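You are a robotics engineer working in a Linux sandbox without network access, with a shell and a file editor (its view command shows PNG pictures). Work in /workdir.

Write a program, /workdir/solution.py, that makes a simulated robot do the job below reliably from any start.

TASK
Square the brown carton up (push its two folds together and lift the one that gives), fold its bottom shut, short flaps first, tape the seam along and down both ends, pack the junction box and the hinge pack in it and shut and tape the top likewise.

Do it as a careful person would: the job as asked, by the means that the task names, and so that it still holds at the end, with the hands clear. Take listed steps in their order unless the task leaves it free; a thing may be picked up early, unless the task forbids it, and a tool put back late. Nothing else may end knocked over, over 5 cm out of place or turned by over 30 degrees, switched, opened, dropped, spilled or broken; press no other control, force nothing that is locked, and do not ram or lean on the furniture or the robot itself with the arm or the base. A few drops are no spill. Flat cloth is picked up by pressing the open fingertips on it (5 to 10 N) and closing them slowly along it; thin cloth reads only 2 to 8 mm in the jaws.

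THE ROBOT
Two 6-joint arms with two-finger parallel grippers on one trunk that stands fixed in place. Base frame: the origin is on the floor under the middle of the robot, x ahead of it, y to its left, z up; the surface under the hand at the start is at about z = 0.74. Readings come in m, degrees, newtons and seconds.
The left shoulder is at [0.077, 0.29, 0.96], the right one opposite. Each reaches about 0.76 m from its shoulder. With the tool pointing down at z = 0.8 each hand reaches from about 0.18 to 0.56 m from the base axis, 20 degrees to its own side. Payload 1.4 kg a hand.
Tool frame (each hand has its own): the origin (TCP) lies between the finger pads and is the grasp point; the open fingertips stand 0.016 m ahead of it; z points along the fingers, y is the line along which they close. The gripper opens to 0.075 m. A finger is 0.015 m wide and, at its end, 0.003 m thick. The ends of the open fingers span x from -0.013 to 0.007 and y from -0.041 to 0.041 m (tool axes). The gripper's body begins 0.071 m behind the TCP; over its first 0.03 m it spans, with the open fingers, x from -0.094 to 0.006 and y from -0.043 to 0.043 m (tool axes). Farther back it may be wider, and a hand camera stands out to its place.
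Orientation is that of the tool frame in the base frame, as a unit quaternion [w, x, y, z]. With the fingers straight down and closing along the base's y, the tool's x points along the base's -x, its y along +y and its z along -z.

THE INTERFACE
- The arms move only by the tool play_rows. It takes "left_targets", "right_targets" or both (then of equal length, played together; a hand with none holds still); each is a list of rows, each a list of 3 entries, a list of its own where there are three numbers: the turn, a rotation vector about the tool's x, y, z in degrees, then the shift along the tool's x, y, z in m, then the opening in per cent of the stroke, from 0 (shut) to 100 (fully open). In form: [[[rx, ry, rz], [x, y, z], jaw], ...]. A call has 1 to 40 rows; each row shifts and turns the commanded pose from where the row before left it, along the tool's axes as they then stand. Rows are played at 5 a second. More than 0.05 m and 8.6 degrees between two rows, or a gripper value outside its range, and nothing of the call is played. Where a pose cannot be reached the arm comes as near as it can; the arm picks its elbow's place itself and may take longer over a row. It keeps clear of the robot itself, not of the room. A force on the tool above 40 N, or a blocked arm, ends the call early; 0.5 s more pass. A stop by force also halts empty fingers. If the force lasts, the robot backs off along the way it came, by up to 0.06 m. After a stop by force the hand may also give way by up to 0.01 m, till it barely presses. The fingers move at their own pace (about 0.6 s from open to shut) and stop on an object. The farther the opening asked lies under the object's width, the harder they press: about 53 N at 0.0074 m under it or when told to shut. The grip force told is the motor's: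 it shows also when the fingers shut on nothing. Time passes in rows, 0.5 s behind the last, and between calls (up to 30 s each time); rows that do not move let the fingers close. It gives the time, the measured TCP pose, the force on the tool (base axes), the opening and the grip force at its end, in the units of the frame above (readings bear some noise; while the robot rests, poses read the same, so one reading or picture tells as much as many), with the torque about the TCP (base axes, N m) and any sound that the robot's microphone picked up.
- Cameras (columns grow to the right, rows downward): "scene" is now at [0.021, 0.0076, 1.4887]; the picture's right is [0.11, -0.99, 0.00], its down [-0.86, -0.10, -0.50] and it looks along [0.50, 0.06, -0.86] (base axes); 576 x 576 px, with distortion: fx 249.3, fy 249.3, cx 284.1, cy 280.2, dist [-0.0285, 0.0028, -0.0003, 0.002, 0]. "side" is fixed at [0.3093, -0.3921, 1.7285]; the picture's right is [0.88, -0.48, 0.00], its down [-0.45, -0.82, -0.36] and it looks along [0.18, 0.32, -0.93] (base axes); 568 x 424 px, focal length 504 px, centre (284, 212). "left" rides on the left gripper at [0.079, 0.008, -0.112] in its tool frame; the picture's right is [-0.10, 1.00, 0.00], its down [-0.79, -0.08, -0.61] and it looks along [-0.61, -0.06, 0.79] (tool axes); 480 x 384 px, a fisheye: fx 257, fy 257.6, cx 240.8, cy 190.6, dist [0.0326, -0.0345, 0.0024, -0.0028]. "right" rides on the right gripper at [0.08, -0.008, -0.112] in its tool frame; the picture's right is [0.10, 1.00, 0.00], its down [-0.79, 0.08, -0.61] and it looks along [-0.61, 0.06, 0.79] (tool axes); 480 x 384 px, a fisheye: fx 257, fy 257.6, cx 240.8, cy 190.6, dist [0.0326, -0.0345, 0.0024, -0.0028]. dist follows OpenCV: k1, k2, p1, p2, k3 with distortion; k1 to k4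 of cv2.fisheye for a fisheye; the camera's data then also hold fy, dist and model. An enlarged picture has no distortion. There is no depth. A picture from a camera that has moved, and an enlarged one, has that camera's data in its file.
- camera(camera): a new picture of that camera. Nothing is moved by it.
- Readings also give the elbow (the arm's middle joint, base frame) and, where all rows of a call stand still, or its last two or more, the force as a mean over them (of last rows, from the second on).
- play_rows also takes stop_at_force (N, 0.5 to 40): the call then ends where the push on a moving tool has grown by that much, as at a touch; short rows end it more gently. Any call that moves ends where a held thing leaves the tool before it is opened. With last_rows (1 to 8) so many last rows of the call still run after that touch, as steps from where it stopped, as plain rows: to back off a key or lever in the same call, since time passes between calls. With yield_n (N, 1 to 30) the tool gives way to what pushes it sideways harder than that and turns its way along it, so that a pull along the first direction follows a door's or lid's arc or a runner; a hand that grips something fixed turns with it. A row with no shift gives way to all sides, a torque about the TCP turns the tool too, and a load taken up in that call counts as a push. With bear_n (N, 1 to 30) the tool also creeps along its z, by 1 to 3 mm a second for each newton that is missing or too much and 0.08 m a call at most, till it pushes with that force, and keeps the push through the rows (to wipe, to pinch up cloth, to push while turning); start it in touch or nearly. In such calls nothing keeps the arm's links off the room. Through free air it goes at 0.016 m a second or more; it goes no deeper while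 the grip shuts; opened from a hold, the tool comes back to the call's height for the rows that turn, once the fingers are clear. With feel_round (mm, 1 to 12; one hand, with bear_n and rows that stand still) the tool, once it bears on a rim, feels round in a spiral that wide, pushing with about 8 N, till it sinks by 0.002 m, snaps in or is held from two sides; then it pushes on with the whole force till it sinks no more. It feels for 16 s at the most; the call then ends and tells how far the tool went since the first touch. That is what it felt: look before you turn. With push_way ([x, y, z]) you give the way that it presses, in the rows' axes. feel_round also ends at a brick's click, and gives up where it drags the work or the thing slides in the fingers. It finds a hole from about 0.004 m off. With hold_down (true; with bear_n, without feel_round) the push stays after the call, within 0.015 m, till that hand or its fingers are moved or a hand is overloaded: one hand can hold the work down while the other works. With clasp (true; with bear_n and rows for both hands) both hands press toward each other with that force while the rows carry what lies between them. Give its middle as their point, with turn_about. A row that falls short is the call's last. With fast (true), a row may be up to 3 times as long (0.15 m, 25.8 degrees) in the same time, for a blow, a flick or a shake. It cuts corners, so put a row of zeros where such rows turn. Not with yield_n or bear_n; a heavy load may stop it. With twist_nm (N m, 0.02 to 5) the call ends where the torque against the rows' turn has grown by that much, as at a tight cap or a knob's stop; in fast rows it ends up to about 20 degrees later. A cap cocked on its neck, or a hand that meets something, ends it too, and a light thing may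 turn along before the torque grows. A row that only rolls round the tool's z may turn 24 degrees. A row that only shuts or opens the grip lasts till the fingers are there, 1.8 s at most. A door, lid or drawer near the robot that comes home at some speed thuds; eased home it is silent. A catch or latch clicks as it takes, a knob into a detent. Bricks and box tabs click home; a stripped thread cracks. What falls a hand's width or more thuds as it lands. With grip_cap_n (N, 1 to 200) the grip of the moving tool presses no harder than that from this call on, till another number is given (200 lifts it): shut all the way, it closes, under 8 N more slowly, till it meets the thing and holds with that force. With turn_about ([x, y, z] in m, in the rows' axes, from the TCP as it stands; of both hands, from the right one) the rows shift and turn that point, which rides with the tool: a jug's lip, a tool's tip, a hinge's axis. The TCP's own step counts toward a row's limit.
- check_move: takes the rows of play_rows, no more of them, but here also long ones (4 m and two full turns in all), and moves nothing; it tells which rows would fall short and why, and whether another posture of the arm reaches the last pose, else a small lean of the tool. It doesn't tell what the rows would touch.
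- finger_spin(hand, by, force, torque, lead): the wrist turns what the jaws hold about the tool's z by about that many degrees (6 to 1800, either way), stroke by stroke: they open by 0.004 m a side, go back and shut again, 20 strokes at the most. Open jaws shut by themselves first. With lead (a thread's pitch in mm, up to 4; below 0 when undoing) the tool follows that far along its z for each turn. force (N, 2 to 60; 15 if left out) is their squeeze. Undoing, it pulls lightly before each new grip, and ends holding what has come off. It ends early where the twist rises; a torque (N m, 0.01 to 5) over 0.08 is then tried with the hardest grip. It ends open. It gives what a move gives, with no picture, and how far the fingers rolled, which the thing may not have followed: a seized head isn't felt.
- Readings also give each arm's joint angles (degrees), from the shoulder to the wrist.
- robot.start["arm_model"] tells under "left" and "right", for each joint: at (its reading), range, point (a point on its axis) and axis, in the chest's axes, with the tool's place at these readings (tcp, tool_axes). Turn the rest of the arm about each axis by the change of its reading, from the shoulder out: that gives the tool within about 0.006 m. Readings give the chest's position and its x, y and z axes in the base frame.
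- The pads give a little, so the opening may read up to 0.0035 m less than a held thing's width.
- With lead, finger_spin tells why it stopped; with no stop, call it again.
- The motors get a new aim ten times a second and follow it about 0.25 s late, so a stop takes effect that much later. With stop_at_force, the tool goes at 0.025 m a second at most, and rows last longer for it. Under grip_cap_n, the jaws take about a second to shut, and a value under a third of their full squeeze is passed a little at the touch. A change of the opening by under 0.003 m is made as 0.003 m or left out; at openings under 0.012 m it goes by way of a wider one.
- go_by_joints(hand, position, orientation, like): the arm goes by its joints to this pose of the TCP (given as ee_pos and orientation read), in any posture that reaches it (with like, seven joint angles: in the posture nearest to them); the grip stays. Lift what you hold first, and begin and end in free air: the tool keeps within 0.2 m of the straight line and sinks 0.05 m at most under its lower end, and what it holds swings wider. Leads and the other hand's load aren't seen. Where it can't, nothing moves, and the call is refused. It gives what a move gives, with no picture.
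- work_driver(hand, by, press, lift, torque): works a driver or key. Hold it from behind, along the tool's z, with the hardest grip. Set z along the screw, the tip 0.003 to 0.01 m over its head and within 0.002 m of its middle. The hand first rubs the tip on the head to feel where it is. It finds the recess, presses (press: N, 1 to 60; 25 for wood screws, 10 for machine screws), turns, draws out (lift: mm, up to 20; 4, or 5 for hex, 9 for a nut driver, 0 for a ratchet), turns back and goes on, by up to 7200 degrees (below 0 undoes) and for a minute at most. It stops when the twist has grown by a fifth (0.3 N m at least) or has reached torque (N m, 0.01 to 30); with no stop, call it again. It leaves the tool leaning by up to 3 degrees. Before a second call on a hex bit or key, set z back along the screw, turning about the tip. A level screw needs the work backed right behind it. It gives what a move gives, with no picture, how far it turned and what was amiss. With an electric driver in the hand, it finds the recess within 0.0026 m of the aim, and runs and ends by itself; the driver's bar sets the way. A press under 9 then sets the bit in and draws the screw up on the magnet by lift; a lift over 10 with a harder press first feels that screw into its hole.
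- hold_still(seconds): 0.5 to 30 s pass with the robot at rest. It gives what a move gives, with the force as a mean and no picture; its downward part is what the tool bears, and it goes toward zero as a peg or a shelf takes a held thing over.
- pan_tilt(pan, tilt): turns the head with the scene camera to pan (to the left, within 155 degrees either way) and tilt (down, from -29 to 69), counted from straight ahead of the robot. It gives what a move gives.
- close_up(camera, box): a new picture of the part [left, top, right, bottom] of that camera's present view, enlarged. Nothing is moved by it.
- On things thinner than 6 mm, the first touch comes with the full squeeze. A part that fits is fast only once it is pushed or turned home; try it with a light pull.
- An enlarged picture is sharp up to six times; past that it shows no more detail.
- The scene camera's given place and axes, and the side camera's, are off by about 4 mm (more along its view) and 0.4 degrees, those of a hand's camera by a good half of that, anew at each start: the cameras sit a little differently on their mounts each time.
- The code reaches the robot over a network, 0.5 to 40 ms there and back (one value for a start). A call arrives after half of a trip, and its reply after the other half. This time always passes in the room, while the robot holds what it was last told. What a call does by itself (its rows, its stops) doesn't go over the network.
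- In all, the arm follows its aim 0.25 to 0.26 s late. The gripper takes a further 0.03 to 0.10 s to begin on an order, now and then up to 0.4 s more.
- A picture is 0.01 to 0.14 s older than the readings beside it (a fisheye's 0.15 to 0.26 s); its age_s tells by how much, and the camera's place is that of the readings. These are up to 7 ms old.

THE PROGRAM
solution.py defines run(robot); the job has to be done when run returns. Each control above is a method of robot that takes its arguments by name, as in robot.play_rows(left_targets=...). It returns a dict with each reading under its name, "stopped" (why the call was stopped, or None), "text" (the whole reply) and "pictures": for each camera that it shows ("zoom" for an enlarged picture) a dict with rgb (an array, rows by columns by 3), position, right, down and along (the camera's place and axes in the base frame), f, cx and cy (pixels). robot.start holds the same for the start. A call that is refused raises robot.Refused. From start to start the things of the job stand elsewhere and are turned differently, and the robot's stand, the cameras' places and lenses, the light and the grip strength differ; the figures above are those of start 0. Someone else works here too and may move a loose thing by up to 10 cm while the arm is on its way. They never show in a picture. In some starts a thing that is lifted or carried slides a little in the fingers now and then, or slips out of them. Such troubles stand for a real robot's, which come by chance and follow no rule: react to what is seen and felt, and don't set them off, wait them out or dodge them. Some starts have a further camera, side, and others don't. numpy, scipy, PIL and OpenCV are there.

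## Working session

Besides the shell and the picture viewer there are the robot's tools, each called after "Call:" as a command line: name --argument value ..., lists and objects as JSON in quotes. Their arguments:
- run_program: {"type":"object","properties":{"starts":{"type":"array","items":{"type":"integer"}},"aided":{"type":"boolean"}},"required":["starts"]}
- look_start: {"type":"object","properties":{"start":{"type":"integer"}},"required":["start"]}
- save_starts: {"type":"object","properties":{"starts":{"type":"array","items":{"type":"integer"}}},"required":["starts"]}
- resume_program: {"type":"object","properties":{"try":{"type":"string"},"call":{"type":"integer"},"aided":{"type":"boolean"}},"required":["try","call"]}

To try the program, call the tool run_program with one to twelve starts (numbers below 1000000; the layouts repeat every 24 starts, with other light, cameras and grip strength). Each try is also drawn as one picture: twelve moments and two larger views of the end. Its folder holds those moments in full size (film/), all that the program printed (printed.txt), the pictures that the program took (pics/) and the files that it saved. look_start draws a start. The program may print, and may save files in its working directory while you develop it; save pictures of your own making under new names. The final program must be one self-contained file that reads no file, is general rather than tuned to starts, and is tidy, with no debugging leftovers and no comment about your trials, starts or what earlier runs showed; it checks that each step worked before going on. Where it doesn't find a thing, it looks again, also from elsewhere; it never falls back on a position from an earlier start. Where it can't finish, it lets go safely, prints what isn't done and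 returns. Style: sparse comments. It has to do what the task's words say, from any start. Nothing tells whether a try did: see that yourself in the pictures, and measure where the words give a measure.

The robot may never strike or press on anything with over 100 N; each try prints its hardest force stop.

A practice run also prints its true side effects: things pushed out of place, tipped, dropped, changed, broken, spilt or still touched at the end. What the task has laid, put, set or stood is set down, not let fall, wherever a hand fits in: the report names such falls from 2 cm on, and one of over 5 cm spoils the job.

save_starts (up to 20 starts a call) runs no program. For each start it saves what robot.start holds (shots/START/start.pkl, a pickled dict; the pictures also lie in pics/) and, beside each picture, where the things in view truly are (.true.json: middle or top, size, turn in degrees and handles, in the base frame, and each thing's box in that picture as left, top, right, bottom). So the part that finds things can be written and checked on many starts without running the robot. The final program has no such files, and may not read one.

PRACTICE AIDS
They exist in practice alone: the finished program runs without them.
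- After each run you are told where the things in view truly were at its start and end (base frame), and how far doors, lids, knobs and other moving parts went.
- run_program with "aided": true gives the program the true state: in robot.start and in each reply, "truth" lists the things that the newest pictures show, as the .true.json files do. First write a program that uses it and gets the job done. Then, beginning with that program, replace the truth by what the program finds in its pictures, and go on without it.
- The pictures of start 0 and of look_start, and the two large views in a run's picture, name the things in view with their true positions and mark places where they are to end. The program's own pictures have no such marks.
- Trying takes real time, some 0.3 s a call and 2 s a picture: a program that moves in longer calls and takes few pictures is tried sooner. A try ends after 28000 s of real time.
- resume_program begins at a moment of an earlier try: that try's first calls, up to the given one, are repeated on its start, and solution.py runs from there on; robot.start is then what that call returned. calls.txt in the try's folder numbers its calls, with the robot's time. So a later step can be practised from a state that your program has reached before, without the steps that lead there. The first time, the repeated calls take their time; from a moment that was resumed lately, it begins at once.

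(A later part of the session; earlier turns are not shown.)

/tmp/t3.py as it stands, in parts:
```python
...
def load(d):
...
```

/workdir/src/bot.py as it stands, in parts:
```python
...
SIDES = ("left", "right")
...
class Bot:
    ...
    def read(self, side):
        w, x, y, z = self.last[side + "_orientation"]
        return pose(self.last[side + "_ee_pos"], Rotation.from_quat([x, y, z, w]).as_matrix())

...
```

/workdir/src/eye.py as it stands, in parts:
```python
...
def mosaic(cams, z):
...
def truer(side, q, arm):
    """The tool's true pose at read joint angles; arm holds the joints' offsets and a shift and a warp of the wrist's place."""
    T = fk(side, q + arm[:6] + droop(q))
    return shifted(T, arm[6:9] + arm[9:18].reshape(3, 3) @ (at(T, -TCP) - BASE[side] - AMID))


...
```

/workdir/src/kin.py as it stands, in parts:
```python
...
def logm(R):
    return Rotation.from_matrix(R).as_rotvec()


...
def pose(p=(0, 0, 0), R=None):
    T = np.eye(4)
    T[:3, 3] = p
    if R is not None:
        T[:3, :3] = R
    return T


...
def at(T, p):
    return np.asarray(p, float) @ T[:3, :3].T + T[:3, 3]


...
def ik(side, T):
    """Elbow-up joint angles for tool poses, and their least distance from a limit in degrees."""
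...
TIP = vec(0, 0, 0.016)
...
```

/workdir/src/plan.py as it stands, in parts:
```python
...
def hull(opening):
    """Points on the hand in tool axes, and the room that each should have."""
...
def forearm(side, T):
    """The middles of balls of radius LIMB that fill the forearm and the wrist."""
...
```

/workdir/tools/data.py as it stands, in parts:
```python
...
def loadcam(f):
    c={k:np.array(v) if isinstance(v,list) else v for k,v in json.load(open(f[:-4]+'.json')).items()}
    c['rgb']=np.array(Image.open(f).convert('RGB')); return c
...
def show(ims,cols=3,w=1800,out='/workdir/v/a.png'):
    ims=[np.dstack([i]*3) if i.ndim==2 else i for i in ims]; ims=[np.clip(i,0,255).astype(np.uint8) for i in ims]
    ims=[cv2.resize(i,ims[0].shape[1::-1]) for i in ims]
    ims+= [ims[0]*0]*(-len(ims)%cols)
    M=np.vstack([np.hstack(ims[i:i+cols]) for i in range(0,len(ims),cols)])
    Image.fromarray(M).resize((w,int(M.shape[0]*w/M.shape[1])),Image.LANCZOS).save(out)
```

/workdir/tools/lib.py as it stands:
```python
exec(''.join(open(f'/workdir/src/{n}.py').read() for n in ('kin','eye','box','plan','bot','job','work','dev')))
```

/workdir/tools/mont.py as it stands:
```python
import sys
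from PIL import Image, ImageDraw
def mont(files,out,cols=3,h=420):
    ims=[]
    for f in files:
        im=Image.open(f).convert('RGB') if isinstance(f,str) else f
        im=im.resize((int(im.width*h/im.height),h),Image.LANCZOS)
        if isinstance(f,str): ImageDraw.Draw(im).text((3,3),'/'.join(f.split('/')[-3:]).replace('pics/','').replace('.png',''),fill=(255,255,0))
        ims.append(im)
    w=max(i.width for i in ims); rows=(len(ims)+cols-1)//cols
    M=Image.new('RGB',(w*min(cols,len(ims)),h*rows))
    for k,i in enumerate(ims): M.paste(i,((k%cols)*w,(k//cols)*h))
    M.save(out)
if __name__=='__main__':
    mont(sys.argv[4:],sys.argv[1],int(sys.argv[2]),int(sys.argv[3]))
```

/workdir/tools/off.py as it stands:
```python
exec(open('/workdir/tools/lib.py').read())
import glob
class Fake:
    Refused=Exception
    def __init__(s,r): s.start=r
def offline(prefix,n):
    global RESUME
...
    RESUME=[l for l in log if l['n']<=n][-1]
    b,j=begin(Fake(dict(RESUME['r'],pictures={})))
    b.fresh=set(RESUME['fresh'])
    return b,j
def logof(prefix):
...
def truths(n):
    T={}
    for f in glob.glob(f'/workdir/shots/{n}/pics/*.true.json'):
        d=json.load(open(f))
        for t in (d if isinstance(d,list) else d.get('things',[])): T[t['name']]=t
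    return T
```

```bash
cd /workdir && cat > /tmp/l2.py <<'E'
import pickle,sys,numpy as np
exec(open('src/kin.py').read())
np.set_printoptions(precision=1,suppress=True)
L=pickle.load(open(f'runs/102_start1/log.pkl','rb'))
for e in L:
    if e['n'] in (83,89,90,91,92,95,99,117,120,129,136,139,142):
        r=e['r']; w,x,y,z=r['right_orientation']; M=pose(r['right_ee_pos'],Rotation.from_quat([x,y,z,w]).as_matrix()); S=np.array(e['sent']['right'])
        print(e['n'],M[:3,3]*1000,np.degrees(logm(M[:3,:3]@S[:3,:3].T)),np.degrees(ik('right',M)[0]-ik('right',S)[0]))
    if e['n']==91: print(r['text'][:900])
E
python3 /tmp/l2.py | sed 's/  */ /g'
```

```text
83 [ 460.3 -164.6 814.1] [ 1. 0.5 -0.3] [-0.2 -0.8 -0.4 1.4 -0.7 1. ]
89 [ 463.8 -166. 776.9] [-5.1 11.5 0.1] [ 1.9 -2.7 5.5 10.2 0.8 1.9]
90 [ 461.3 -165.7 776.2] [0. 0. 0.] [0. 0. 0. 0. 0. 0.]
91 [ 469.6 -161.8 778.9] [0. 0. 0.] [0. 0. 0. 0. 0. 0.]
clock: 136.3
left_ee_pos: [0.5761, -0.0974, 0.7769]
left_orientation: [0.206, -0.101, 0.847, -0.479]
left_force: [0.3, -0.3, 0.1]
left_torque: [0.01, 0.0, 0.02]
left_opening: 0.0
left_finger_force: 42.0
left_joint angles: [27.7, 71.8, 0.0, 65.7, -16.4, 61.7, 57.5]
left_elbow: [0.3001, 0.1739, 1.0422]
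right_ee_pos: [0.4696, -0.1618, 0.7789]
right_orientation: [-0.317, 0.718, -0.556, 0.274]
right_force: [0.3, 0.7, -1.2]
right_torque: [0.01, -0.16, 0.11]
right_opening: 0.0133
right_finger_force: 0.1
right_joint angles: [29.5, 36.5, 0.0, 137.8, -42.3, 103.6, -81.1]
right_elbow: [0.2141, -0.2129, 1.1719]
right joints allow a turn about the tool's z of: [210.0, -30.0]
chest position: [-0.0, 0.0001, 0.96]
chest axes: [[1.0, 0.0002, 0.0], [-0.0002, 1.0, 0.0], [0.0, 0.0, 1.0]]
head pan, tilt: [-10.0, 58.0]
stops so far: 2, the hardest at 62 N
stopped in row 13 (right hand): the force on the tool 
92 [ 449.6 -169.8 763.3] [-2.6 4.2 0.3] [ 0.5 -0.1 1.9 3.1 0.2 0. ]
95 [ 461.9 -107.9 878. ] [-3.9 6.6 0.5] [ 0.1 2.7 -0.2 5.3 -0.8 0.4]
99 [ 369.8 -313.7 1033.3] [-4.3 6.1 0.2] [ 4.1 5.4 -5.2 5.2 6.3 0.6]
117 [ 522.6 -208.3 776.4] [-2.9 6.1 0.5] [ 0. 0.7 1.7 4.2 1.2 -1.2]
120 [ 366.9 -315.1 1032.9] [-3.6 4.3 -1.2] [ 3.7 4.5 -6. 4.8 6. 2. ]
129 [ 462.9 -162.4 796.9] [-1.9 5.8 -0.6] [-0.1 -1.5 1. 6.6 -0.1 1. ]
136 [ 463.4 -160.3 781.7] [0. 0. 0.] [0. 0. 0. 0. 0. 0.]
139 [ 368. -324.6 1028.9] [-0.4 -1.4 0.8] [-1.6 0.8 -0. -1.5 -1.2 -2.2]
142 [ 484.9 -153.2 815.1] [2.1 0.2 0.3] [-0.9 -0.6 0.1 -0.2 -2.2 0.7]
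```

```bash
cd /workdir && cat tools/dry.py | head -120; cat tools/data.py | head -40; ls shots | tr '\n' ' '
```

```text
"""dry.py exp layouts...: kinematic dry run"""
exec(open('/workdir/tools/data.py').read())
import sys,io,contextlib,traceback
LAY=pickle.load(open('/workdir/tools/layouts.pkl','rb'))
class Ideal:
    Refused=Exception
    def __init__(s): s.T={k:PARK[k].copy() for k in SIDES}; s.j={k:100 for k in SIDES}; s.t=0; s.start=s.reply()
    def reply(s):
        r=dict(stopped=None,text='',pictures={},clock=s.t)
        for k in SIDES:
            x,y,z,w=Rotation.from_matrix(s.T[k][:3,:3]).as_quat()
            r.update({k+'_ee_pos':s.T[k][:3,3],k+'_orientation':[w,x,y,z],k+'_force':[0,0,0],k+'_opening':max(s.j[k]*0.00075,{18:0.052,6:0.022}.get(getattr(s,'cap',0),0.022 if getattr(s,'gun',0) and k=='right' else 0.003))})
        return r
    def play_rows(s,**a):
        s.cap=a.get('grip_cap_n',getattr(s,'cap',0)); s.gun=(getattr(s,'gun',0) or s.cap==6) and not s.j['right']
        near=1
        for i in range(max(len(a.get(k+'_targets',[])) for k in SIDES)):
            for k in SIDES:
                for w,p,s.j[k] in a.get(k+'_targets',[])[i:i+1]: s.T[k]=s.T[k]@pose(p,expm(np.radians(w)))
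            P=[np.r_[at(s.T[k],hull(s.j[k]*0.00075)[0]),forearm(k,s.T[k])] for k in SIDES]; r=np.r_[np.zeros(len(P[0])-6),[LIMB]*6]
            near=min(near,(np.linalg.norm(P[0][:,None]-P[1],axis=-1)-r-r[:,None]).min())
        if near<0.03: print("HANDS",round(near*1000),[f.name for f in traceback.extract_stack()[-5:-2] if f.name not in('play','go')])
        s.t+=0.5+0.2*max(len(a.get(k+'_targets',[])) for k in SIDES)
        return s.reply()
    def hold_still(s,**k): return s.reply()
    pan_tilt=hold_still
friction=lambda q:np.zeros(6)
if not os.environ.get('PRESS'): pressing=lambda s,T,*a:T
Dev.after=lambda s:None
class Aided(Work):
    def survey(self):
        vars(self).update(copy.deepcopy(LAY[NOW])); self.gun_place=self.G
        if SPOT: self.choose_spot=lambda:vec(*SPOT,self.z)
    def good(self,name): return self.things[name]
    def gun(self): return self.G
    def see(self,*beliefs):
        K,angle,flaps=(beliefs or [self.carton])[0]
        if K[1, 0] > 0 and K[2, 1] > 0.7: K, flaps = K @ pose(R=rot(Y, 180)), flaps[[2, 3, 0, 1, 6, 7, 4, 5]]
        self.carton=K,angle,flaps; return self.carton
    def glance(self,side): return dict(placed(dict(rgb=np.zeros((9,9,3)),f=1,cx=4,cy=4),pose((0,0,9),down())),**{k:np.zeros((9,9),np.float32) for k in TINTS})
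    def there(self,*a): return True
    def taped(self,*a): return True
    def in_hand(self,*a): pass
    def inside(self,name): return np.linalg.norm(self.things[name][0][:2,3]-self.carton[0][:2,3])<0.08
_b=begin
def begin(r):
    global BOT
    b,j=_b(r); BOT=b; globals().update(st=lambda *a:0,snap=lambda *a:0,gst=lambda *a:0,gs=lambda *a:0); return b,j
exec(open(sys.argv[1]).read())
for a in sys.argv[2:]:
    NOW,*SPOT=eval(a+','); f=io.StringIO(); t=time.time(); R=Ideal()
    with contextlib.redirect_stdout(f):
        try: run(R)
        except Exception: print(traceback.format_exc()[-400:])
    print(a,f"{R.t:.0f}s cpu {time.time()-t:.0f}:",re.sub(' +',' ',f.getvalue().replace('\n',' | ')))
exec(open('/workdir/tools/off.py').read())
from PIL import Image
def loadcam(f):
    c={k:np.array(v) if isinstance(v,list) else v for k,v in json.load(open(f[:-4]+'.json')).items()}
    c['rgb']=np.array(Image.open(f).convert('RGB')); return c
def first(s):
    """scene + zooms with parked hands, table height, truth"""
    d=f'/workdir/runs/092_start{s}/pics/'
    sc=loadcam(sorted(glob.glob(d+'*scene.png'))[-1])
    cams=[sc]+[placed({k:c[k] for k in ('rgb','f','cx','cy')},view(sc)) for c in map(loadcam,sorted(glob.glob(d+'*zoom.png')))]
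    T=truths(s); return cams,T['junction box']['foot_top_z'][0],T
S12=(0,1,3,6,7,8,12,13,16,18,22,23)
def show(ims,cols=3,w=1800,out='/workdir/v/a.png'):
    ims=[np.dstack([i]*3) if i.ndim==2 else i for i in ims]; ims=[np.clip(i,0,255).astype(np.uint8) for i in ims]
    ims=[cv2.resize(i,ims[0].shape[1::-1]) for i in ims]
    ims+= [ims[0]*0]*(-len(ims)%cols)
    M=np.vstack([np.hstack(ims[i:i+cols]) for i in range(0,len(ims),cols)])
    Image.fromarray(M).resize((w,int(M.shape[0]*w/M.shape[1])),Image.LANCZOS).save(out)
0 1 10 11 12 13 14 15 16 17 18 19 2 20 21 22 23 3 4 5 6 7 8 9 
```

```bash
cd /workdir && cat tools/off.py | head -30; cat > /tmp/t.py <<'E'
exec(open('/workdir/tools/data.py').read())
ims=[]
for s in range(24):
    c=loadcam(f'/workdir/shots/{s}/pics/000_scene.png'); T=truths(s); z=T['junction box']['foot_top_z'][0]
    m=mosaic([c],z)[40:640:2,80:1120:2][::-1,::-1].copy()
    for y in (0.3,-0.3): cv2.circle(m,(int((0.55-y)/0.0025),int((0.9-0.06)/0.0025)),int(0.55/0.0025),(0,255,0),1)
    cv2.putText(m,str(s),(5,30),0,1.1,(255,0,0),3)
    ims.append(m)
show(ims,4,1900)
E
python3 /tmp/t.py
```

```text
exec(open('/workdir/tools/lib.py').read())
import glob
class Fake:
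    Refused=Exception
    def __init__(s,r): s.start=r
def offline(prefix,n):
    global RESUME
    log=pickle.load(open(sorted(glob.glob(f'/workdir/runs/{prefix}*'))[0]+'/log.pkl','rb'))
    RESUME=[l for l in log if l['n']<=n][-1]
    b,j=begin(Fake(dict(RESUME['r'],pictures={})))
    b.fresh=set(RESUME['fresh'])
    return b,j
def logof(prefix):
    return pickle.load(open(sorted(glob.glob(f'/workdir/runs/{prefix}*'))[0]+'/log.pkl','rb'))
def truths(n):
    T={}
    for f in glob.glob(f'/workdir/shots/{n}/pics/*.true.json'):
        d=json.load(open(f))
        for t in (d if isinstance(d,list) else d.get('things',[])): T[t['name']]=t
    return T
```

View /workdir/v/a.png

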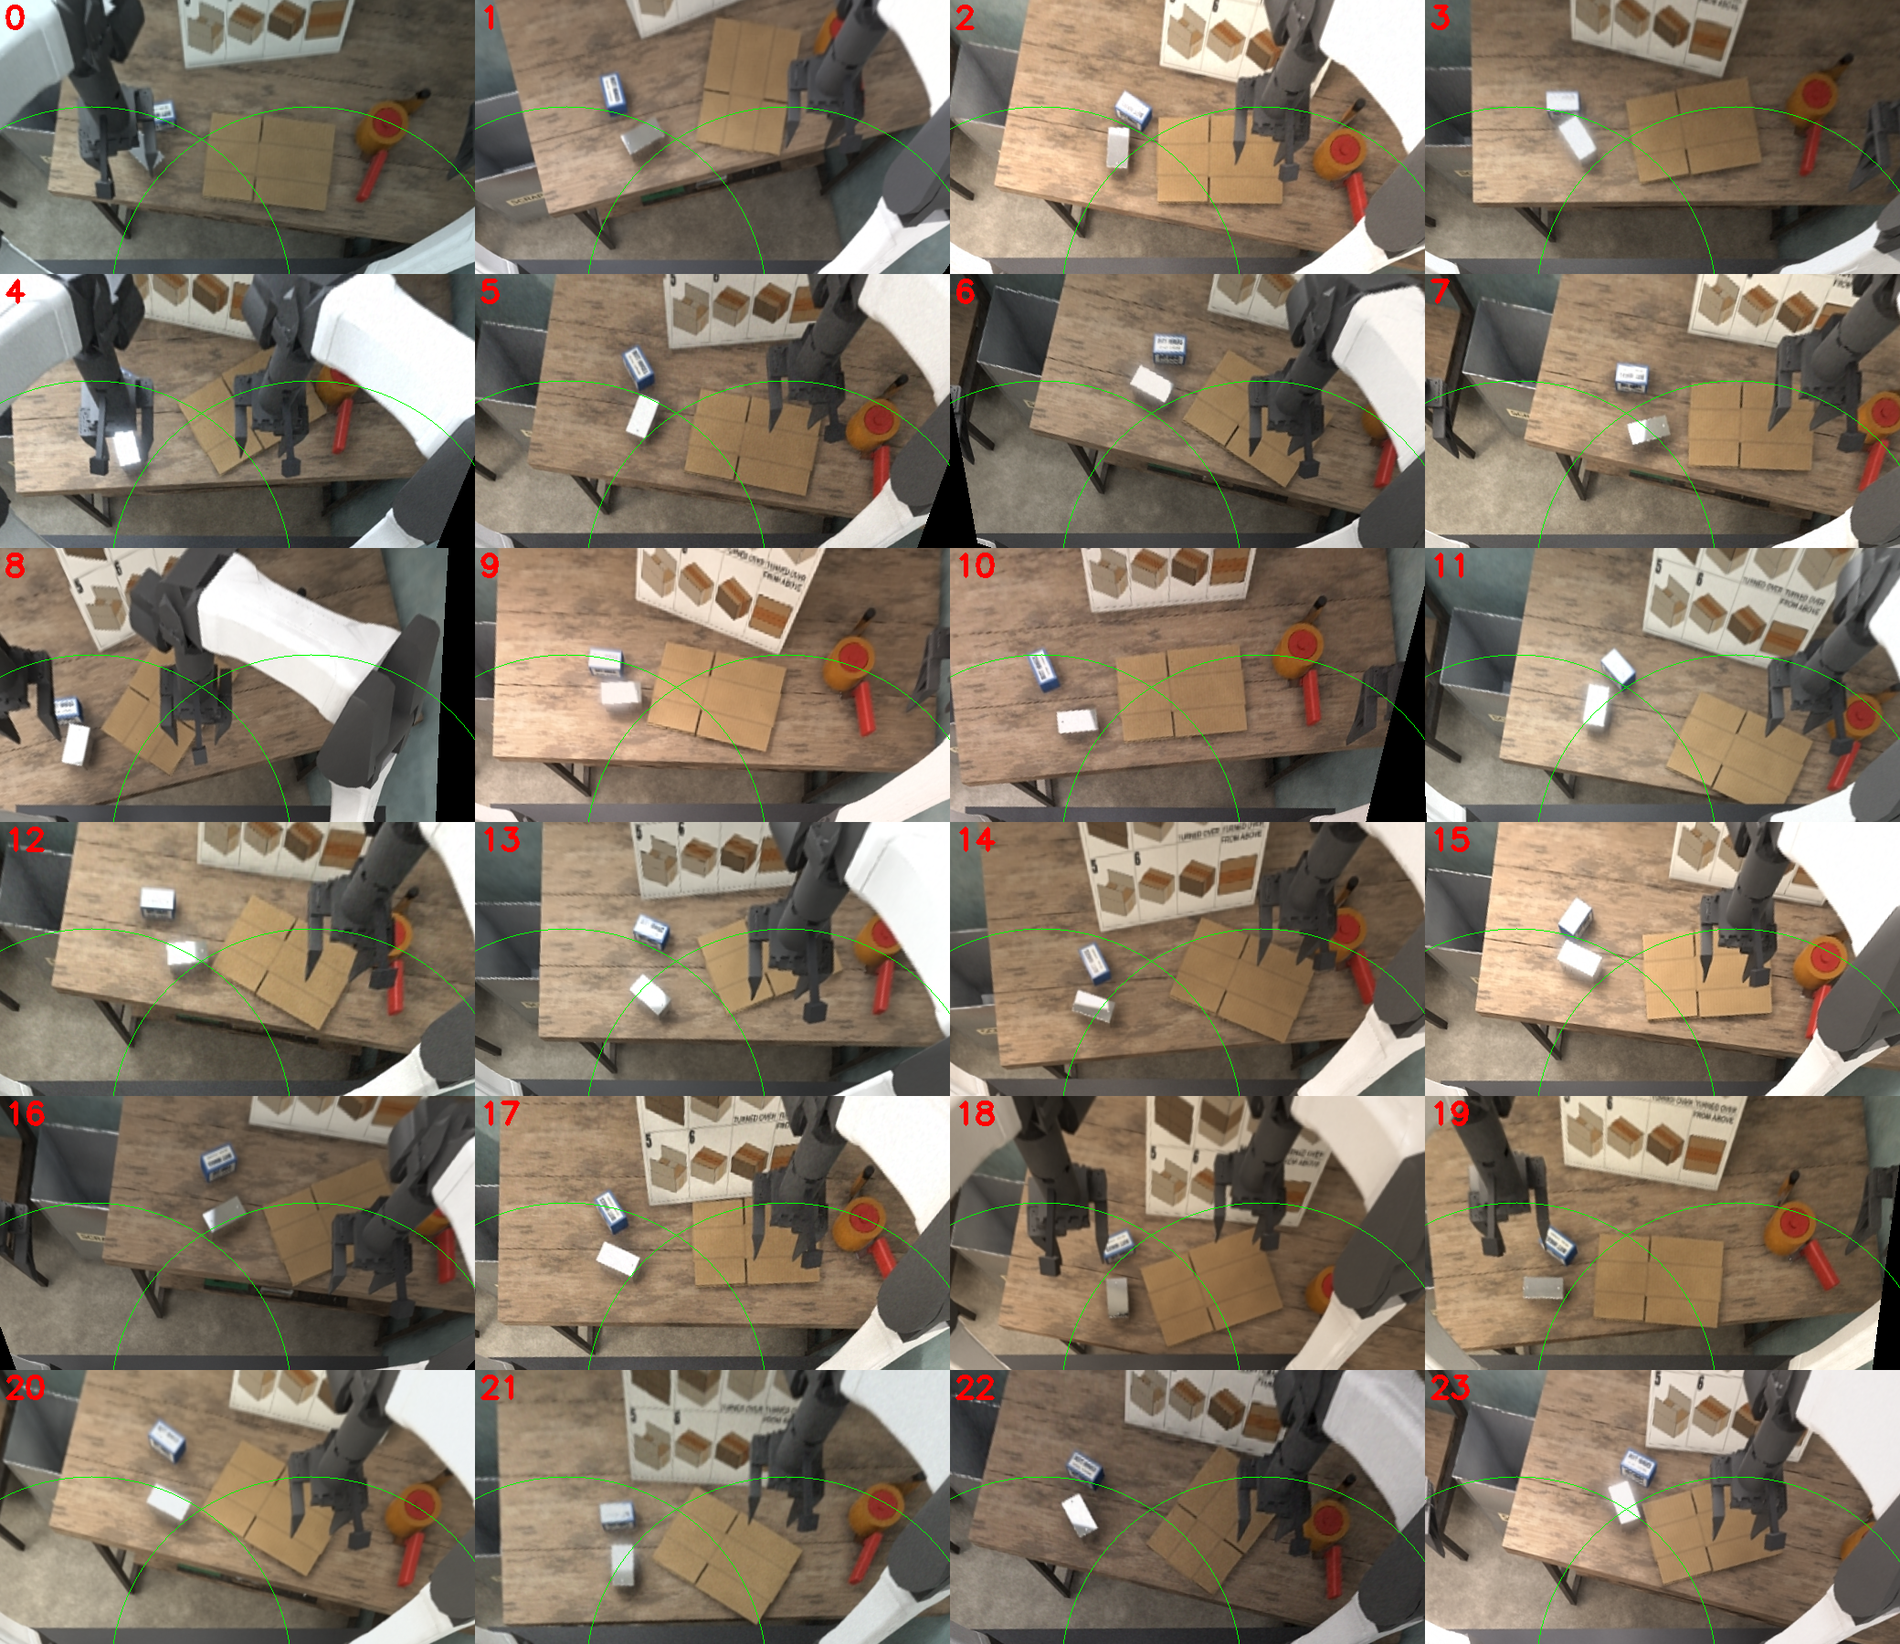

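```bash
cd /workdir && cut -c1-330 runs/102_start3/out.txt | sed -n 1,1p; cut -c1-150 runs/102_start3/out.txt | sed -n 2,12p; grep -A1 "^slide" runs/102_start3/out.txt | cut -c1-100 | head -8; grep -B1 -A3 "^lean" runs/102_start3/out.txt | cut -c1-120 | head -7;  grep -A1 "^draw\|^slide" runs/102_start16/out.txt | cut -c1-100 | head -14; ls runs/102_start3/pics | head -40 | tr '\n' ' '; python3 - <<'E'
import pickle,numpy as np
L=pickle.load(open('/workdir/runs/102_start3/log.pkl','rb'))
e=[e for e in L if e['job'] and len(e['job']['things'])==2][0]
print(e['n'],{k:(v[0][:3,3].round(3),v[1]) for k,v in e['job']['things'].items()}, e['truth']['hinge pack'])
E
```

```text
calib [246, 185, 278, 141, 196, 79, 224, 71, 259, 64, 101, 76, 83, 42, 88, 48, 202, 63] [1.4 3.2] z 0.7374 [array([ 0.5, -0.3, -0.1,  1.7, -0. ,  3.7]), array([-0. , -1.5, -8.1, 19.6, -2.1, -1.3])]
<junction box 1.48> spot [ 0.475  -0.04    0.7374]
<junction box 1.48> grasp 0.75 0 (0, 0, 0)
grasp 0.75 0 (0, 0, 0)
48 taken K534,-192,806 ypr-80,0,0 a2 f0,0,0,0,0,0,0,0 L-378,-17,-53 F-1,0,1 o54
52 down L-472,62,-51 F0,0,0 o54
grasp 0.15 0 (0, 48, 0)
draw left 1.82 [0.    0.016 0.016]
61 drawn L-396,-10,-62 F3,-1,-1 o32
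!! again hinge pack 2.247110366821289
grasp 0.03 0 (0, 54, 0)
draw left 1.82 [0.    0.016 0.016]
slide 9 {'left': ([-0.14, -0.09], 9), 'right': ([0.0, 0.09], 9)}
[99] see [ 0.497 -0.154] -76 err [-3 3 5] [0 0 0] a 1/2 f [0 0 0 0]/[0 0 0 0]
--
slide 4 {'left': ([-0.14, -0.09], 4), 'right': ([0.0, 0.09], 4)}
[141] see [ 0.497 -0.154] -76 err [-2 3 5] [0 0 0] a 1/2 f [0 0 0 0]/[0 0 0 0]
--
slide 4 {'left': ([-0.14, -0.09], 4), 'right': ([0.0, 0.09], 4)}
[183] see [ 0.497 -0.153] -76 err [-2 3 5] [0 0 0] a 1/2 f [0 0 0 0]/[0 0 0 0]
311 table L6,6,-62 F-2,1,12 o0 R53,-115,-52 F-2,1,3 o75
lean 50 floor -0.0115
!! limit right -2.9 [ 25.  18.  83. -72.  10. -82.]
313 hook [-0.2 -1.1] R48,-94,-48 F-2,0,2 o75
314 hook [-3.5 -0.1] R49,-92,-46 F-1,0,2 o75
--
575 table K487,-159,806 ypr-76,0,0 a2 L13,12,-31 F-1,1,2 o0 R51,-113,-21 F0,0,2 o74
draw right 1.69 [ 0.    -0.016  0.016]
57 drawn R-270,145,-60 F6,1,0 o32
--
draw right 1.77 [ 0.    -0.016  0.016]
62 drawn R-291,82,-63 F4,1,-1 o32
--
slide 22 {'right': ([0.0, 0.0], 22)}
[85] see [ 0.522 -0.15 ] -45 err [-3 -2 -1] [ 0 0 -1] a 3/2 f [0 0 0 0]/[0 0 0 0]
--
slide 13 {'left': ([-0.14, -0.09], 13), 'right': ([0.0, 0.09], 13)}
[91] see [ 0.53 -0.194] -50 err [-3 -2 -1] [ 0 0 -1] a 3/2 f [0 0 0 0]/[0 0 0 0]
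--
slide 11 {'left': ([-0.14, -0.09], 11), 'right': ([0.0, 0.09], 11)}
[97] see [ 0.533 -0.176] -47 err [-3 -2 -1] [ 0 0 -1] a 3/2 f [0 0 0 0]/[0 0 0 0]
000_left.json 000_left.png 000_right.json 000_right.png 000_scene.json 000_scene.png 000_side.json 000_side.png 003_scene.json 003_scene.png 004_zoom.json 004_zoom.png 005_zoom.json 005_zoom.png 006_zoom.json 006_zoom.png 008_left.json 008_left.png 009_right.json 009_right.png 012_left.json 012_left.png 013_right.json 013_right.png 016_left.json 016_left.png 017_right.json 017_right.png 019_left.json 019_left.png 020_right.json 020_right.png 023_left.json 023_left.png 024_right.json 024_right.png 026_left.json 026_left.png 027_right.json 027_right.png 41 {'hinge pack': (array([0.589, 0.16 , 0.754]), array([0.0425, 0.025 , 0.017 ])), 'junction box': (array([0.488, 0.118, 0.758]), array([0.051, 0.027, 0.021]))} {'name': 'hinge pack', 'centre': [0.594, 0.157, 0.75], 'size': [0.085, 0.05, 0.034], 'yaw': -89.0, 'tilt': 0, 'foot_top_z': [0.733, 0.767]}
```

```bash
cd /workdir && cat > tools/tips.py <<'E'
"""tips.py run a b: calibrated tip place, tool z and force per call"""
exec(open('/workdir/tools/off.py').read())
import sys
I=lambda v:",".join(str(int(round(x))) for x in np.ravel(v))
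for e in logof(sys.argv[1]):
    if int(sys.argv[2])<=e['n']<=int(sys.argv[3]):
        r=e['r']; out=[str(e['n'])]
        for s in sys.argv[4:] or SIDES:
            w,x,y,z=r[s+'_orientation']; q=ik(s,pose(r[s+'_ee_pos'],Rotation.from_quat([x,y,z,w]).as_matrix()))[0]; M=truer(s,q,e['offset'][s])
            out.append(f"{s[0].upper()} {I(at(M,TIP)*1000)} z{I(M[:3,2]*10)} q{I(np.degrees(q))} F{I(r[s+'_force'])}")
        print(*out)
E
python3 tools/tips.py 102_start16 86 95; python3 tools/tips.py 102_start3 136 139;  grep "see" runs/102_start16/out.txt | cut -c1-50 | head -12
```

```text
87 L 353,-109,774 z3,-4,-9 q-53,42,4,14,2,-4 F-2,4,0 R 582,-87,771 z5,2,-9 q23,56,-21,24,-1,1 F-5,-3,1
88 L 380,-10,733 z3,-3,-9 q-43,42,14,11,3,-3 F-3,2,1 R 588,-142,753 z5,1,-9 q17,54,-14,18,-1,0 F3,4,6
89 L 379,-11,783 z3,-3,-9 q-43,35,12,20,3,-4 F0,0,-2 R 588,-138,805 z5,2,-9 q17,49,-16,25,-1,1 F0,0,-2
90 L 367,216,1017 z6,-2,-8 q-14,-14,19,49,3,-3 F1,-2,2 R 367,-316,1016 z6,1,-8 q-8,-15,20,51,-14,-19 F1,1,2
93 L 366,-139,776 z3,-4,-9 q-54,49,-8,20,2,-4 F-1,3,1 R 596,-137,773 z5,1,-9 q17,54,-19,23,-1,1 F-5,-2,-1
94 L 371,13,726 z3,-2,-9 q-42,41,16,14,1,-3 F-1,0,1 R 586,-122,754 z5,2,-9 q19,54,-14,17,-1,1 F3,2,5
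95 L 373,15,777 z3,-2,-9 q-42,35,13,23,0,-2 F0,-2,-1 R 586,-119,806 z5,2,-9 q19,49,-16,24,-2,1 F0,0,-2
137 L 369,-41,781 z3,-3,-9 q-48,36,11,14,0,-5 F-3,3,0 R 581,-129,775 z5,2,-9 q19,49,-10,10,3,2 F-4,-1,1
138 L 354,22,736 z2,-2,-10 q-44,38,19,14,-1,-3 F-4,1,-1 R 568,-131,749 z5,2,-9 q19,48,-2,2,3,2 F3,2,6
139 L 353,19,791 z2,-2,-10 q-45,31,15,25,-1,-4 F0,0,-2 R 570,-130,801 z5,2,-9 q19,42,-3,9,3,3 F0,0,-2
[80] see [ 0.542 -0.359] -69 err [-4 -3 -1] [ 0 0 
[85] see [ 0.522 -0.15 ] -45 err [-3 -2 -1] [ 0 0 
[86] see [ 0.522 -0.15 ] -45 err [-3 -2 -1] [ 0 0 
[91] see [ 0.53 -0.194] -50 err [-3 -2 -1] [ 0 0 -
[92] see [ 0.53 -0.194] -50 err [-3 -2 -1] [ 0 0 -
[97] see [ 0.533 -0.176] -47 err [-3 -2 -1] [ 0 0 
[98] see [ 0.533 -0.177] -47 err [-3 -2 -1] [ 0 0 
[103] see [ 0.536 -0.187] -48 err [-4 -2 -1] [ 0 0
[104] see [ 0.537 -0.187] -48 err [-3 -2 -1] [ 0 0
[109] see [ 0.536 -0.189] -48 err [-3 -2 -1] [ 0 0
[110] see [ 0.536 -0.189] -48 err [-3 -2 -1] [ 0 0
[115] see [ 0.543 -0.174] -47 err [-3 -2 -1] [ 0 0
```

```bash
cd /workdir && cut -c1-260 runs/102_start18/out.txt | grep -B1 "stopped" | head -6; python3 - <<'E'
exec(open('/workdir/tools/off.py').read())
for d in sorted(glob.glob('/workdir/runs/*/log.pkl')):
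    try: L=pickle.load(open(d,'rb'))
    except Exception: continue
    for e in L:
        t=e['r'].get('text','')
        if "robot's body" in t:
            line=[l for l in t.split('\n') if "robot's body" in l][0]; s='left' if 'left' in line else 'right'
            r=e['r']; w,x,y,z=r[s+'_orientation']; T=np.array(e['sent'][s]) if 'sent' in e else np.array(e['cmd'][s])
            P=at(T,hull(0.02)[0]); F=forearm(s,T)
            print(d.split('/')[-2],e['n'],s,T[:3,3].round(2),'hand',P[P[:,0].argmin()].round(3),'j4',F[3].round(3),'j5',F[4].round(3))
E
cut -c1-120 runs/102_start18/out.txt | grep -A8 " table" | head -22
```

```text
slide 9 {'left': ([-0.14, -0.09], 9), 'right': ([0.0, 0.09], 9)}
left hand out of reach, approached as far as the arm can: row 5 (row 5: the arm would meet the robot's body; short by 0.023 m and 4.0 degrees) !! stopped row 5 (row 5: the arm would meet the robot's body; short by 0.023 m and 4.0 degrees)
--
slide 9 {'left': ([-0.14, -0.09], 9), 'right': ([0.0, 0.09], 9)}
left hand out of reach, approached as far as the arm can: row 6 (row 6: the arm would meet the robot's body; short by 0.008 m and 1.0 degrees) !! stopped row 6 (row 6: the arm would meet the robot's body; short by 0.008 m and 1.0 degrees)
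021_start10 4 left [ 0.34 -0.07  0.77] hand [ 0.152 -0.105  0.851] j4 [ 0.181 -0.055  0.92 ] j5 [ 0.195 -0.095  0.859]
096_start0 194 left [ 0.35 -0.22  0.76] hand [ 0.164 -0.262  0.82 ] j4 [ 0.194 -0.209  0.895] j5 [ 0.204 -0.248  0.833]
102_start18 72 left [0.22 0.02 0.76] hand [0.144 0.112 0.879] j4 [0.215 0.002 1.   ] j5 [ 0.219 -0.006  0.927]
102_start18 78 left [0.21 0.03 0.76] hand [0.142 0.122 0.883] j4 [0.214 0.011 1.002] j5 [0.218 0.004 0.928]
102 table K420,-118,815 ypr-88,2,0 a2 L37,25,-61 F-3,3,15 o0 R56,-90,-53 F-5,0,15 o75
lean 32 floor -0.0006
104 hook [ 2.  -1.3] R52,-79,-51 F-2,-1,2 o75
105 hook [-2.8  0.4] R48,-74,-50 F-1,-2,2 o75
106 hook [-3.5  0.6] R48,-74,-49 F-3,0,-3 o75
107 hook [-4.3  0.7] R48,-73,-49 F-5,1,-3 o75
108 hook [-6.4  0.8] R48,-72,-48 F-6,-1,-4 o75
109 pinch K444,-118,815 ypr-84,0,-1 a2 f0,0,-13,0,1,0,-1,-1 R48,-99,-51 F-7,-1,-4 o8
113 lifted K474,-121,856 ypr-98,-15,-1 a17 f-2,0,-49,3,0,0,-1,-1 R40,-82,24 F2,-5,-9 o2
--
143 table K474,-143,815 ypr-96,2,0 a2 L39,24,-62 F-5,4,15 o0 R54,-99,-44 F-8,0,12 o75
lean 50 floor -0.0005
145 hook [-1.2 -1.6] R48,-83,-42 F-2,-1,3 o75
146 hook [-2.3  0.8] R46,-81,-42 F-2,0,3 o75
147 hook [-14.3   1.8] R44,-74,-33 F-1,0,-3 o75
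148 hook [-27.5   1.4] R40,-67,-22 F-1,0,-2 o75
149 hook [-34.7   1. ] f0,0,-27,0,0,0,-1,-1 R39,-63,-15 F-1,0,-4 o75
150 pinch K480,-145,817 ypr-94,2,-3 a2 f0,0,-36,0,3,0,-3,-2 R39,-78,-35 F-1,1,-4 o3
154 lifted K492,-147,825 ypr-97,2,-6 a65 f0,0,-26,0,2,0,-1,-1 R-4,-84,80 F1,-2,-4 o3
```

```bash
cd /workdir && python3 tools/tips.py 102_start3 60 61 left; python3 tools/tips.py 102_start16 56 57 right; python3 - <<'E'
import pickle,numpy as np
for r,ns in (('3',range(59,96)),('16',range(55,66))):
    L=pickle.load(open(f'/workdir/runs/102_start{r}/log.pkl','rb')); last=None
    for e in L:
        if e['n'] in ns:
            t=e['truth']['hinge pack']; k=(t['centre'],t['yaw'],t['tilt'])
            if k!=last: print(r,e['n'],*k)
            last=k
E
```

```text
60 L 563,164,794 z6,-2,-8 q-21,37,22,-11,-3,82 F-1,0,2
61 L 454,196,744 z6,-2,-8 q-23,31,49,-28,-4,79 F3,-1,-1
56 R 674,-49,787 z8,3,-5 q27,61,-7,-25,3,-87 F-4,-2,2
57 R 579,-51,755 z8,3,-5 q34,56,19,-46,10,-83 F6,1,0
3 60 [0.594, 0.157, 0.75] -89.0 0
3 61 [0.598, 0.156, 0.75] -90.0 0
3 79 [0.6, 0.155, 0.75] -90.0 0
3 85 [0.603, 0.155, 0.75] -90.0 0
16 56 [0.698, -0.039, 0.758] 114.0 0
16 57 [0.641, -0.041, 0.758] 123.0 0
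16 62 [0.604, -0.042, 0.758] 132.0 0
```

```bash
cd /workdir && cut -c1-140 runs/102_start18/out.txt | tail -26; ls runs/102_start18/pics/*zoom.png | tail -5 > /tmp/f; python3 tools/mont.py v/a.png 5 380 $(cat /tmp/f)
```

```text
189 released f0,52,-21,55,0,1,1,1 L-26,-116,-14 F0,0,-2 o38 R34,-120,-16 F-1,1,-2 o38
[190] see [ 0.388 -0.027] -106 err [4 2 1] [0 0 1] a 91/92 f [-21 55 0 55]/[-21 52 0 55]
nip 0.8 (20, 12, 0.024)
hold 0.91 [-0.3 -0.9 -0.3] [ 0.1  0.3 -0.9]
192 deep f0,134,-21,105,0,1,1,1 L-56,-35,-13 F0,0,5 o0 R83,6,-18 F0,0,3 o57
194 settled L-56,-35,-12 F-2,0,4 o0 R84,8,-17 F2,4,0 o57
195 nipped K379,-32,857 ypr-109,0,-90 a91 f0,150,-21,106,0,1,1,1 L-58,-34,-10 F0,-1,4 o0 R86,7,-19 F0,1,-2 o30
196 free f0,88,-21,106,0,1,1,1 L-58,-34,-10 F0,0,4 o0 R80,-89,-19 F0,-1,-2 o56
[197] see [ 0.385 -0.031] -108 err [6 1 1] [0 0 1] a 90/89 f [-21 90 0 90]/[-21 88 0 106]
roll 0.23 (0, 65)
200 pinch K387,-33,857 ypr-106,0,-90 a89 f0,88,-3,107,0,1,2,1 L-57,-34,-13 F0,0,4 o0 R69,-93,80 F0,-1,2 o3
201 rolled K378,-33,857 ypr-110,0,-90 a90 f0,88,61,107,0,1,1,1 L-58,-33,-11 F-1,-1,4 o0 R68,-64,33 F1,0,4 o3
204 free f0,88,32,108,0,1,1,1 L-58,-33,-12 F-1,-1,5 o0 R117,-110,42 F2,1,0 o19
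205 slid K396,-36,857 ypr-114,0,-90 a93 L-57,-34,-9 F-4,-1,2 o0
roll 0.44 (0, 80)
208 pinch K392,-31,857 ypr-111,0,-90 a91 L-54,-34,-1 F-4,0,3 o0 R74,-102,-69 F-1,-1,0 o3
209 rolled K392,-29,857 ypr-109,0,-90 a88 f36,88,32,107,2,1,0,1 L-53,-32,2 F-4,1,2 o0 R71,-90,-31 F-1,-1,5 o3
212 out f37,88,32,87,3,1,0,1 L-94,-50,11 F-4,-1,0 o0 R72,-90,-31 F-1,-1,4 o3
213 rolled f59,88,32,88,4,1,0,1 L-93,-51,11 F-4,-2,0 o0 R71,-73,-16 F-1,-1,5 o3
214 over K387,-24,880 ypr-117,13,-94 a92 f56,88,26,86,1,1,0,1 L-120,-70,13 F7,12,0 o74
215 astride K390,-36,869 ypr-122,8,-90 a92 f65,89,26,87,1,1,1,1 L-123,-65,14 F9,9,3 o74
217 back K388,-40,867 ypr-125,7,-90 a92 f55,88,26,86,2,1,1,1 L-125,-74,7 F6,11,4 o74 R75,-75,-22 F-1,-10,1 o3
219 free K376,-88,857 ypr-102,0,-90 a90 f32,88,33,84,1,1,1,1 L-111,-90,11 F0,0,0 o75 R62,-92,-41 F0,2,-2 o19
220 on L-117,-33,-5 F1,0,4 o56
221 on L-138,31,-46 F-1,0,1 o41
[222] see [ 0.383 -0.086] -102 err [8 2 1] [0 0 1] a 90/90 f [90 90 90 90]/[33 88 31 84]
```

View /workdir/v/a.png

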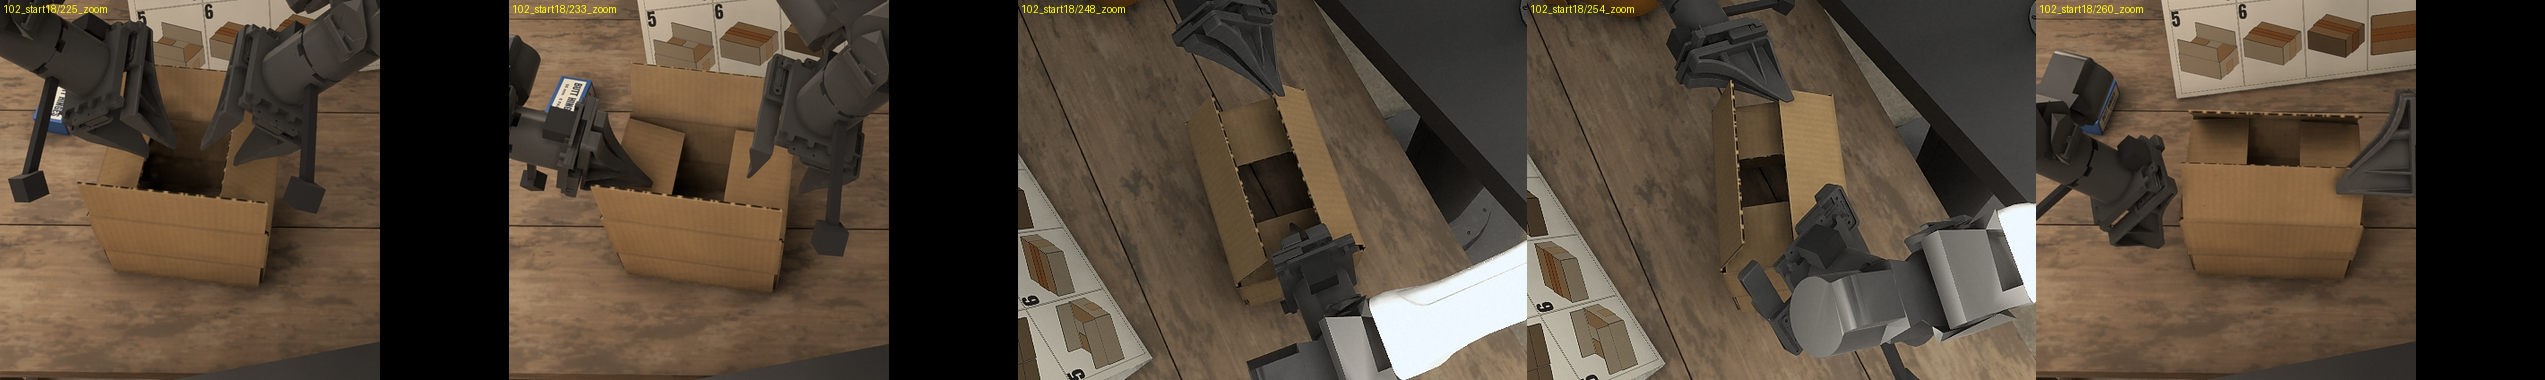

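```bash
cd /workdir && cat exp/e49.py exp/e50.py; cut -c1-130 runs/102_start1/out.txt | tail -17; grep -l "nose" runs/*/out.txt | tail -2
```

```text
def run(robot):
    b,j=begin(robot)
    G=j.gun()
    for half in (0,1):
        j.take_gun(j.around(*j.see()))
        j.tape(j.see()[0])
        j.lay_gun(G)
        b.go("left",shifted(b.hand("left"),Z*0.08)); st("free")
        snap(0.4,"scene")
        if half==0:
            K,a,f=j.turn(vec(0.45,-0.03,0),180)
            j.straddle(K,a,f); j.press(K)

def run(robot):
    b,j=begin(robot)
    K,a,f=j.see()
    K,a,f=j.turn(vec(0.45,0.02,0),-177-heading(K[:3,0]))
    j.topple(K,a,f)
    j.flipped=False
    j.stand(*j.see(),vec(0.48,-0.03,j.z),(-55,-45,-35))
    for name,far in (("hinge pack",-1),("junction box",1)):
        j.pack(name,far); snap(0.4,"scene")
        t=b.truth[name]; print(name,(at(inv(j.see()[0]),t["centre"])*1000).round(),t["yaw"],t["tilt"])
    K,a,f=j.see()
    j.drag=2
    K,a,f=j.turn(vec(0.48,-0.03,0),-108-heading(K[:3,0]))
    snap(0.4,"scene")
roll 0.76 (0, 80)
202 pinch K524,-15,858 ypr-106,0,-90 a90 f0,90,-1,103,0,1,1,-1 L-65,-41,-35 F-2,0,5 o0 R73,-103,67 F-5,-1,1 o3
203 rolled f0,90,62,103,0,1,2,-1 L-65,-40,-34 F-2,-1,5 o0 R73,-69,15 F-1,-1,5 o3
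206 free f0,90,32,103,-1,1,1,-1 L-65,-41,-34 F-2,-1,5 o0 R129,-102,35 F3,0,-2 o19
207 slid K537,-14,858 ypr-112,0,-90 a93 L-59,-41,-28 F-5,2,3 o0
roll 0.81 (0, 90)
210 pinch L-59,-41,-29 F-6,1,4 o0 R86,-105,-77 F-2,-1,1 o3
211 rolled K541,-17,858 ypr-107,0,-90 a87 f24,90,32,105,0,1,4,-1 L-61,-40,-28 F-4,2,4 o0 R81,-99,-52 F-4,-1,5 o4
214 out K529,-11,858 ypr-106,0,-90 a89 f36,90,32,87,0,1,-1,-1 L-99,-83,-36 F0,-1,-1 o0 R83,-93,-42 F-4,-1,3 o3
215 rolled K522,-5,858 ypr-104,0,-90 a89 f59,90,32,88,1,1,-1,-1 L-99,-82,-26 F0,-1,-2 o0 R84,-75,-25 F-2,0,5 o3
216 over L-53,-133,11 F-4,1,-1 o74
217 astride L-53,-94,8 F6,-1,0 o74
219 back K521,-8,858 ypr-106,0,-90 a90 f45,90,35,86,0,1,1,-1 L-53,-102,2 F4,0,3 o74 R85,-88,-34 F2,-2,0 o3
221 free L-53,-102,1 F4,0,2 o74 R138,-89,-37 F3,0,-2 o19
222 on f63,90,56,88,0,1,1,-1 L-53,-80,0 F-1,0,10 o55
223 on f90,90,90,90,2,1,0,-1 L-56,-48,-6 F1,0,20 o41
[224] see [ 0.514 -0.008] -105 err [-6 -1 4] [0 0 0] a 90/90 f [90 90 90 90]/[90 90 90 90]
runs/088_start10/out.txt
runs/089_start10/out.txt
```

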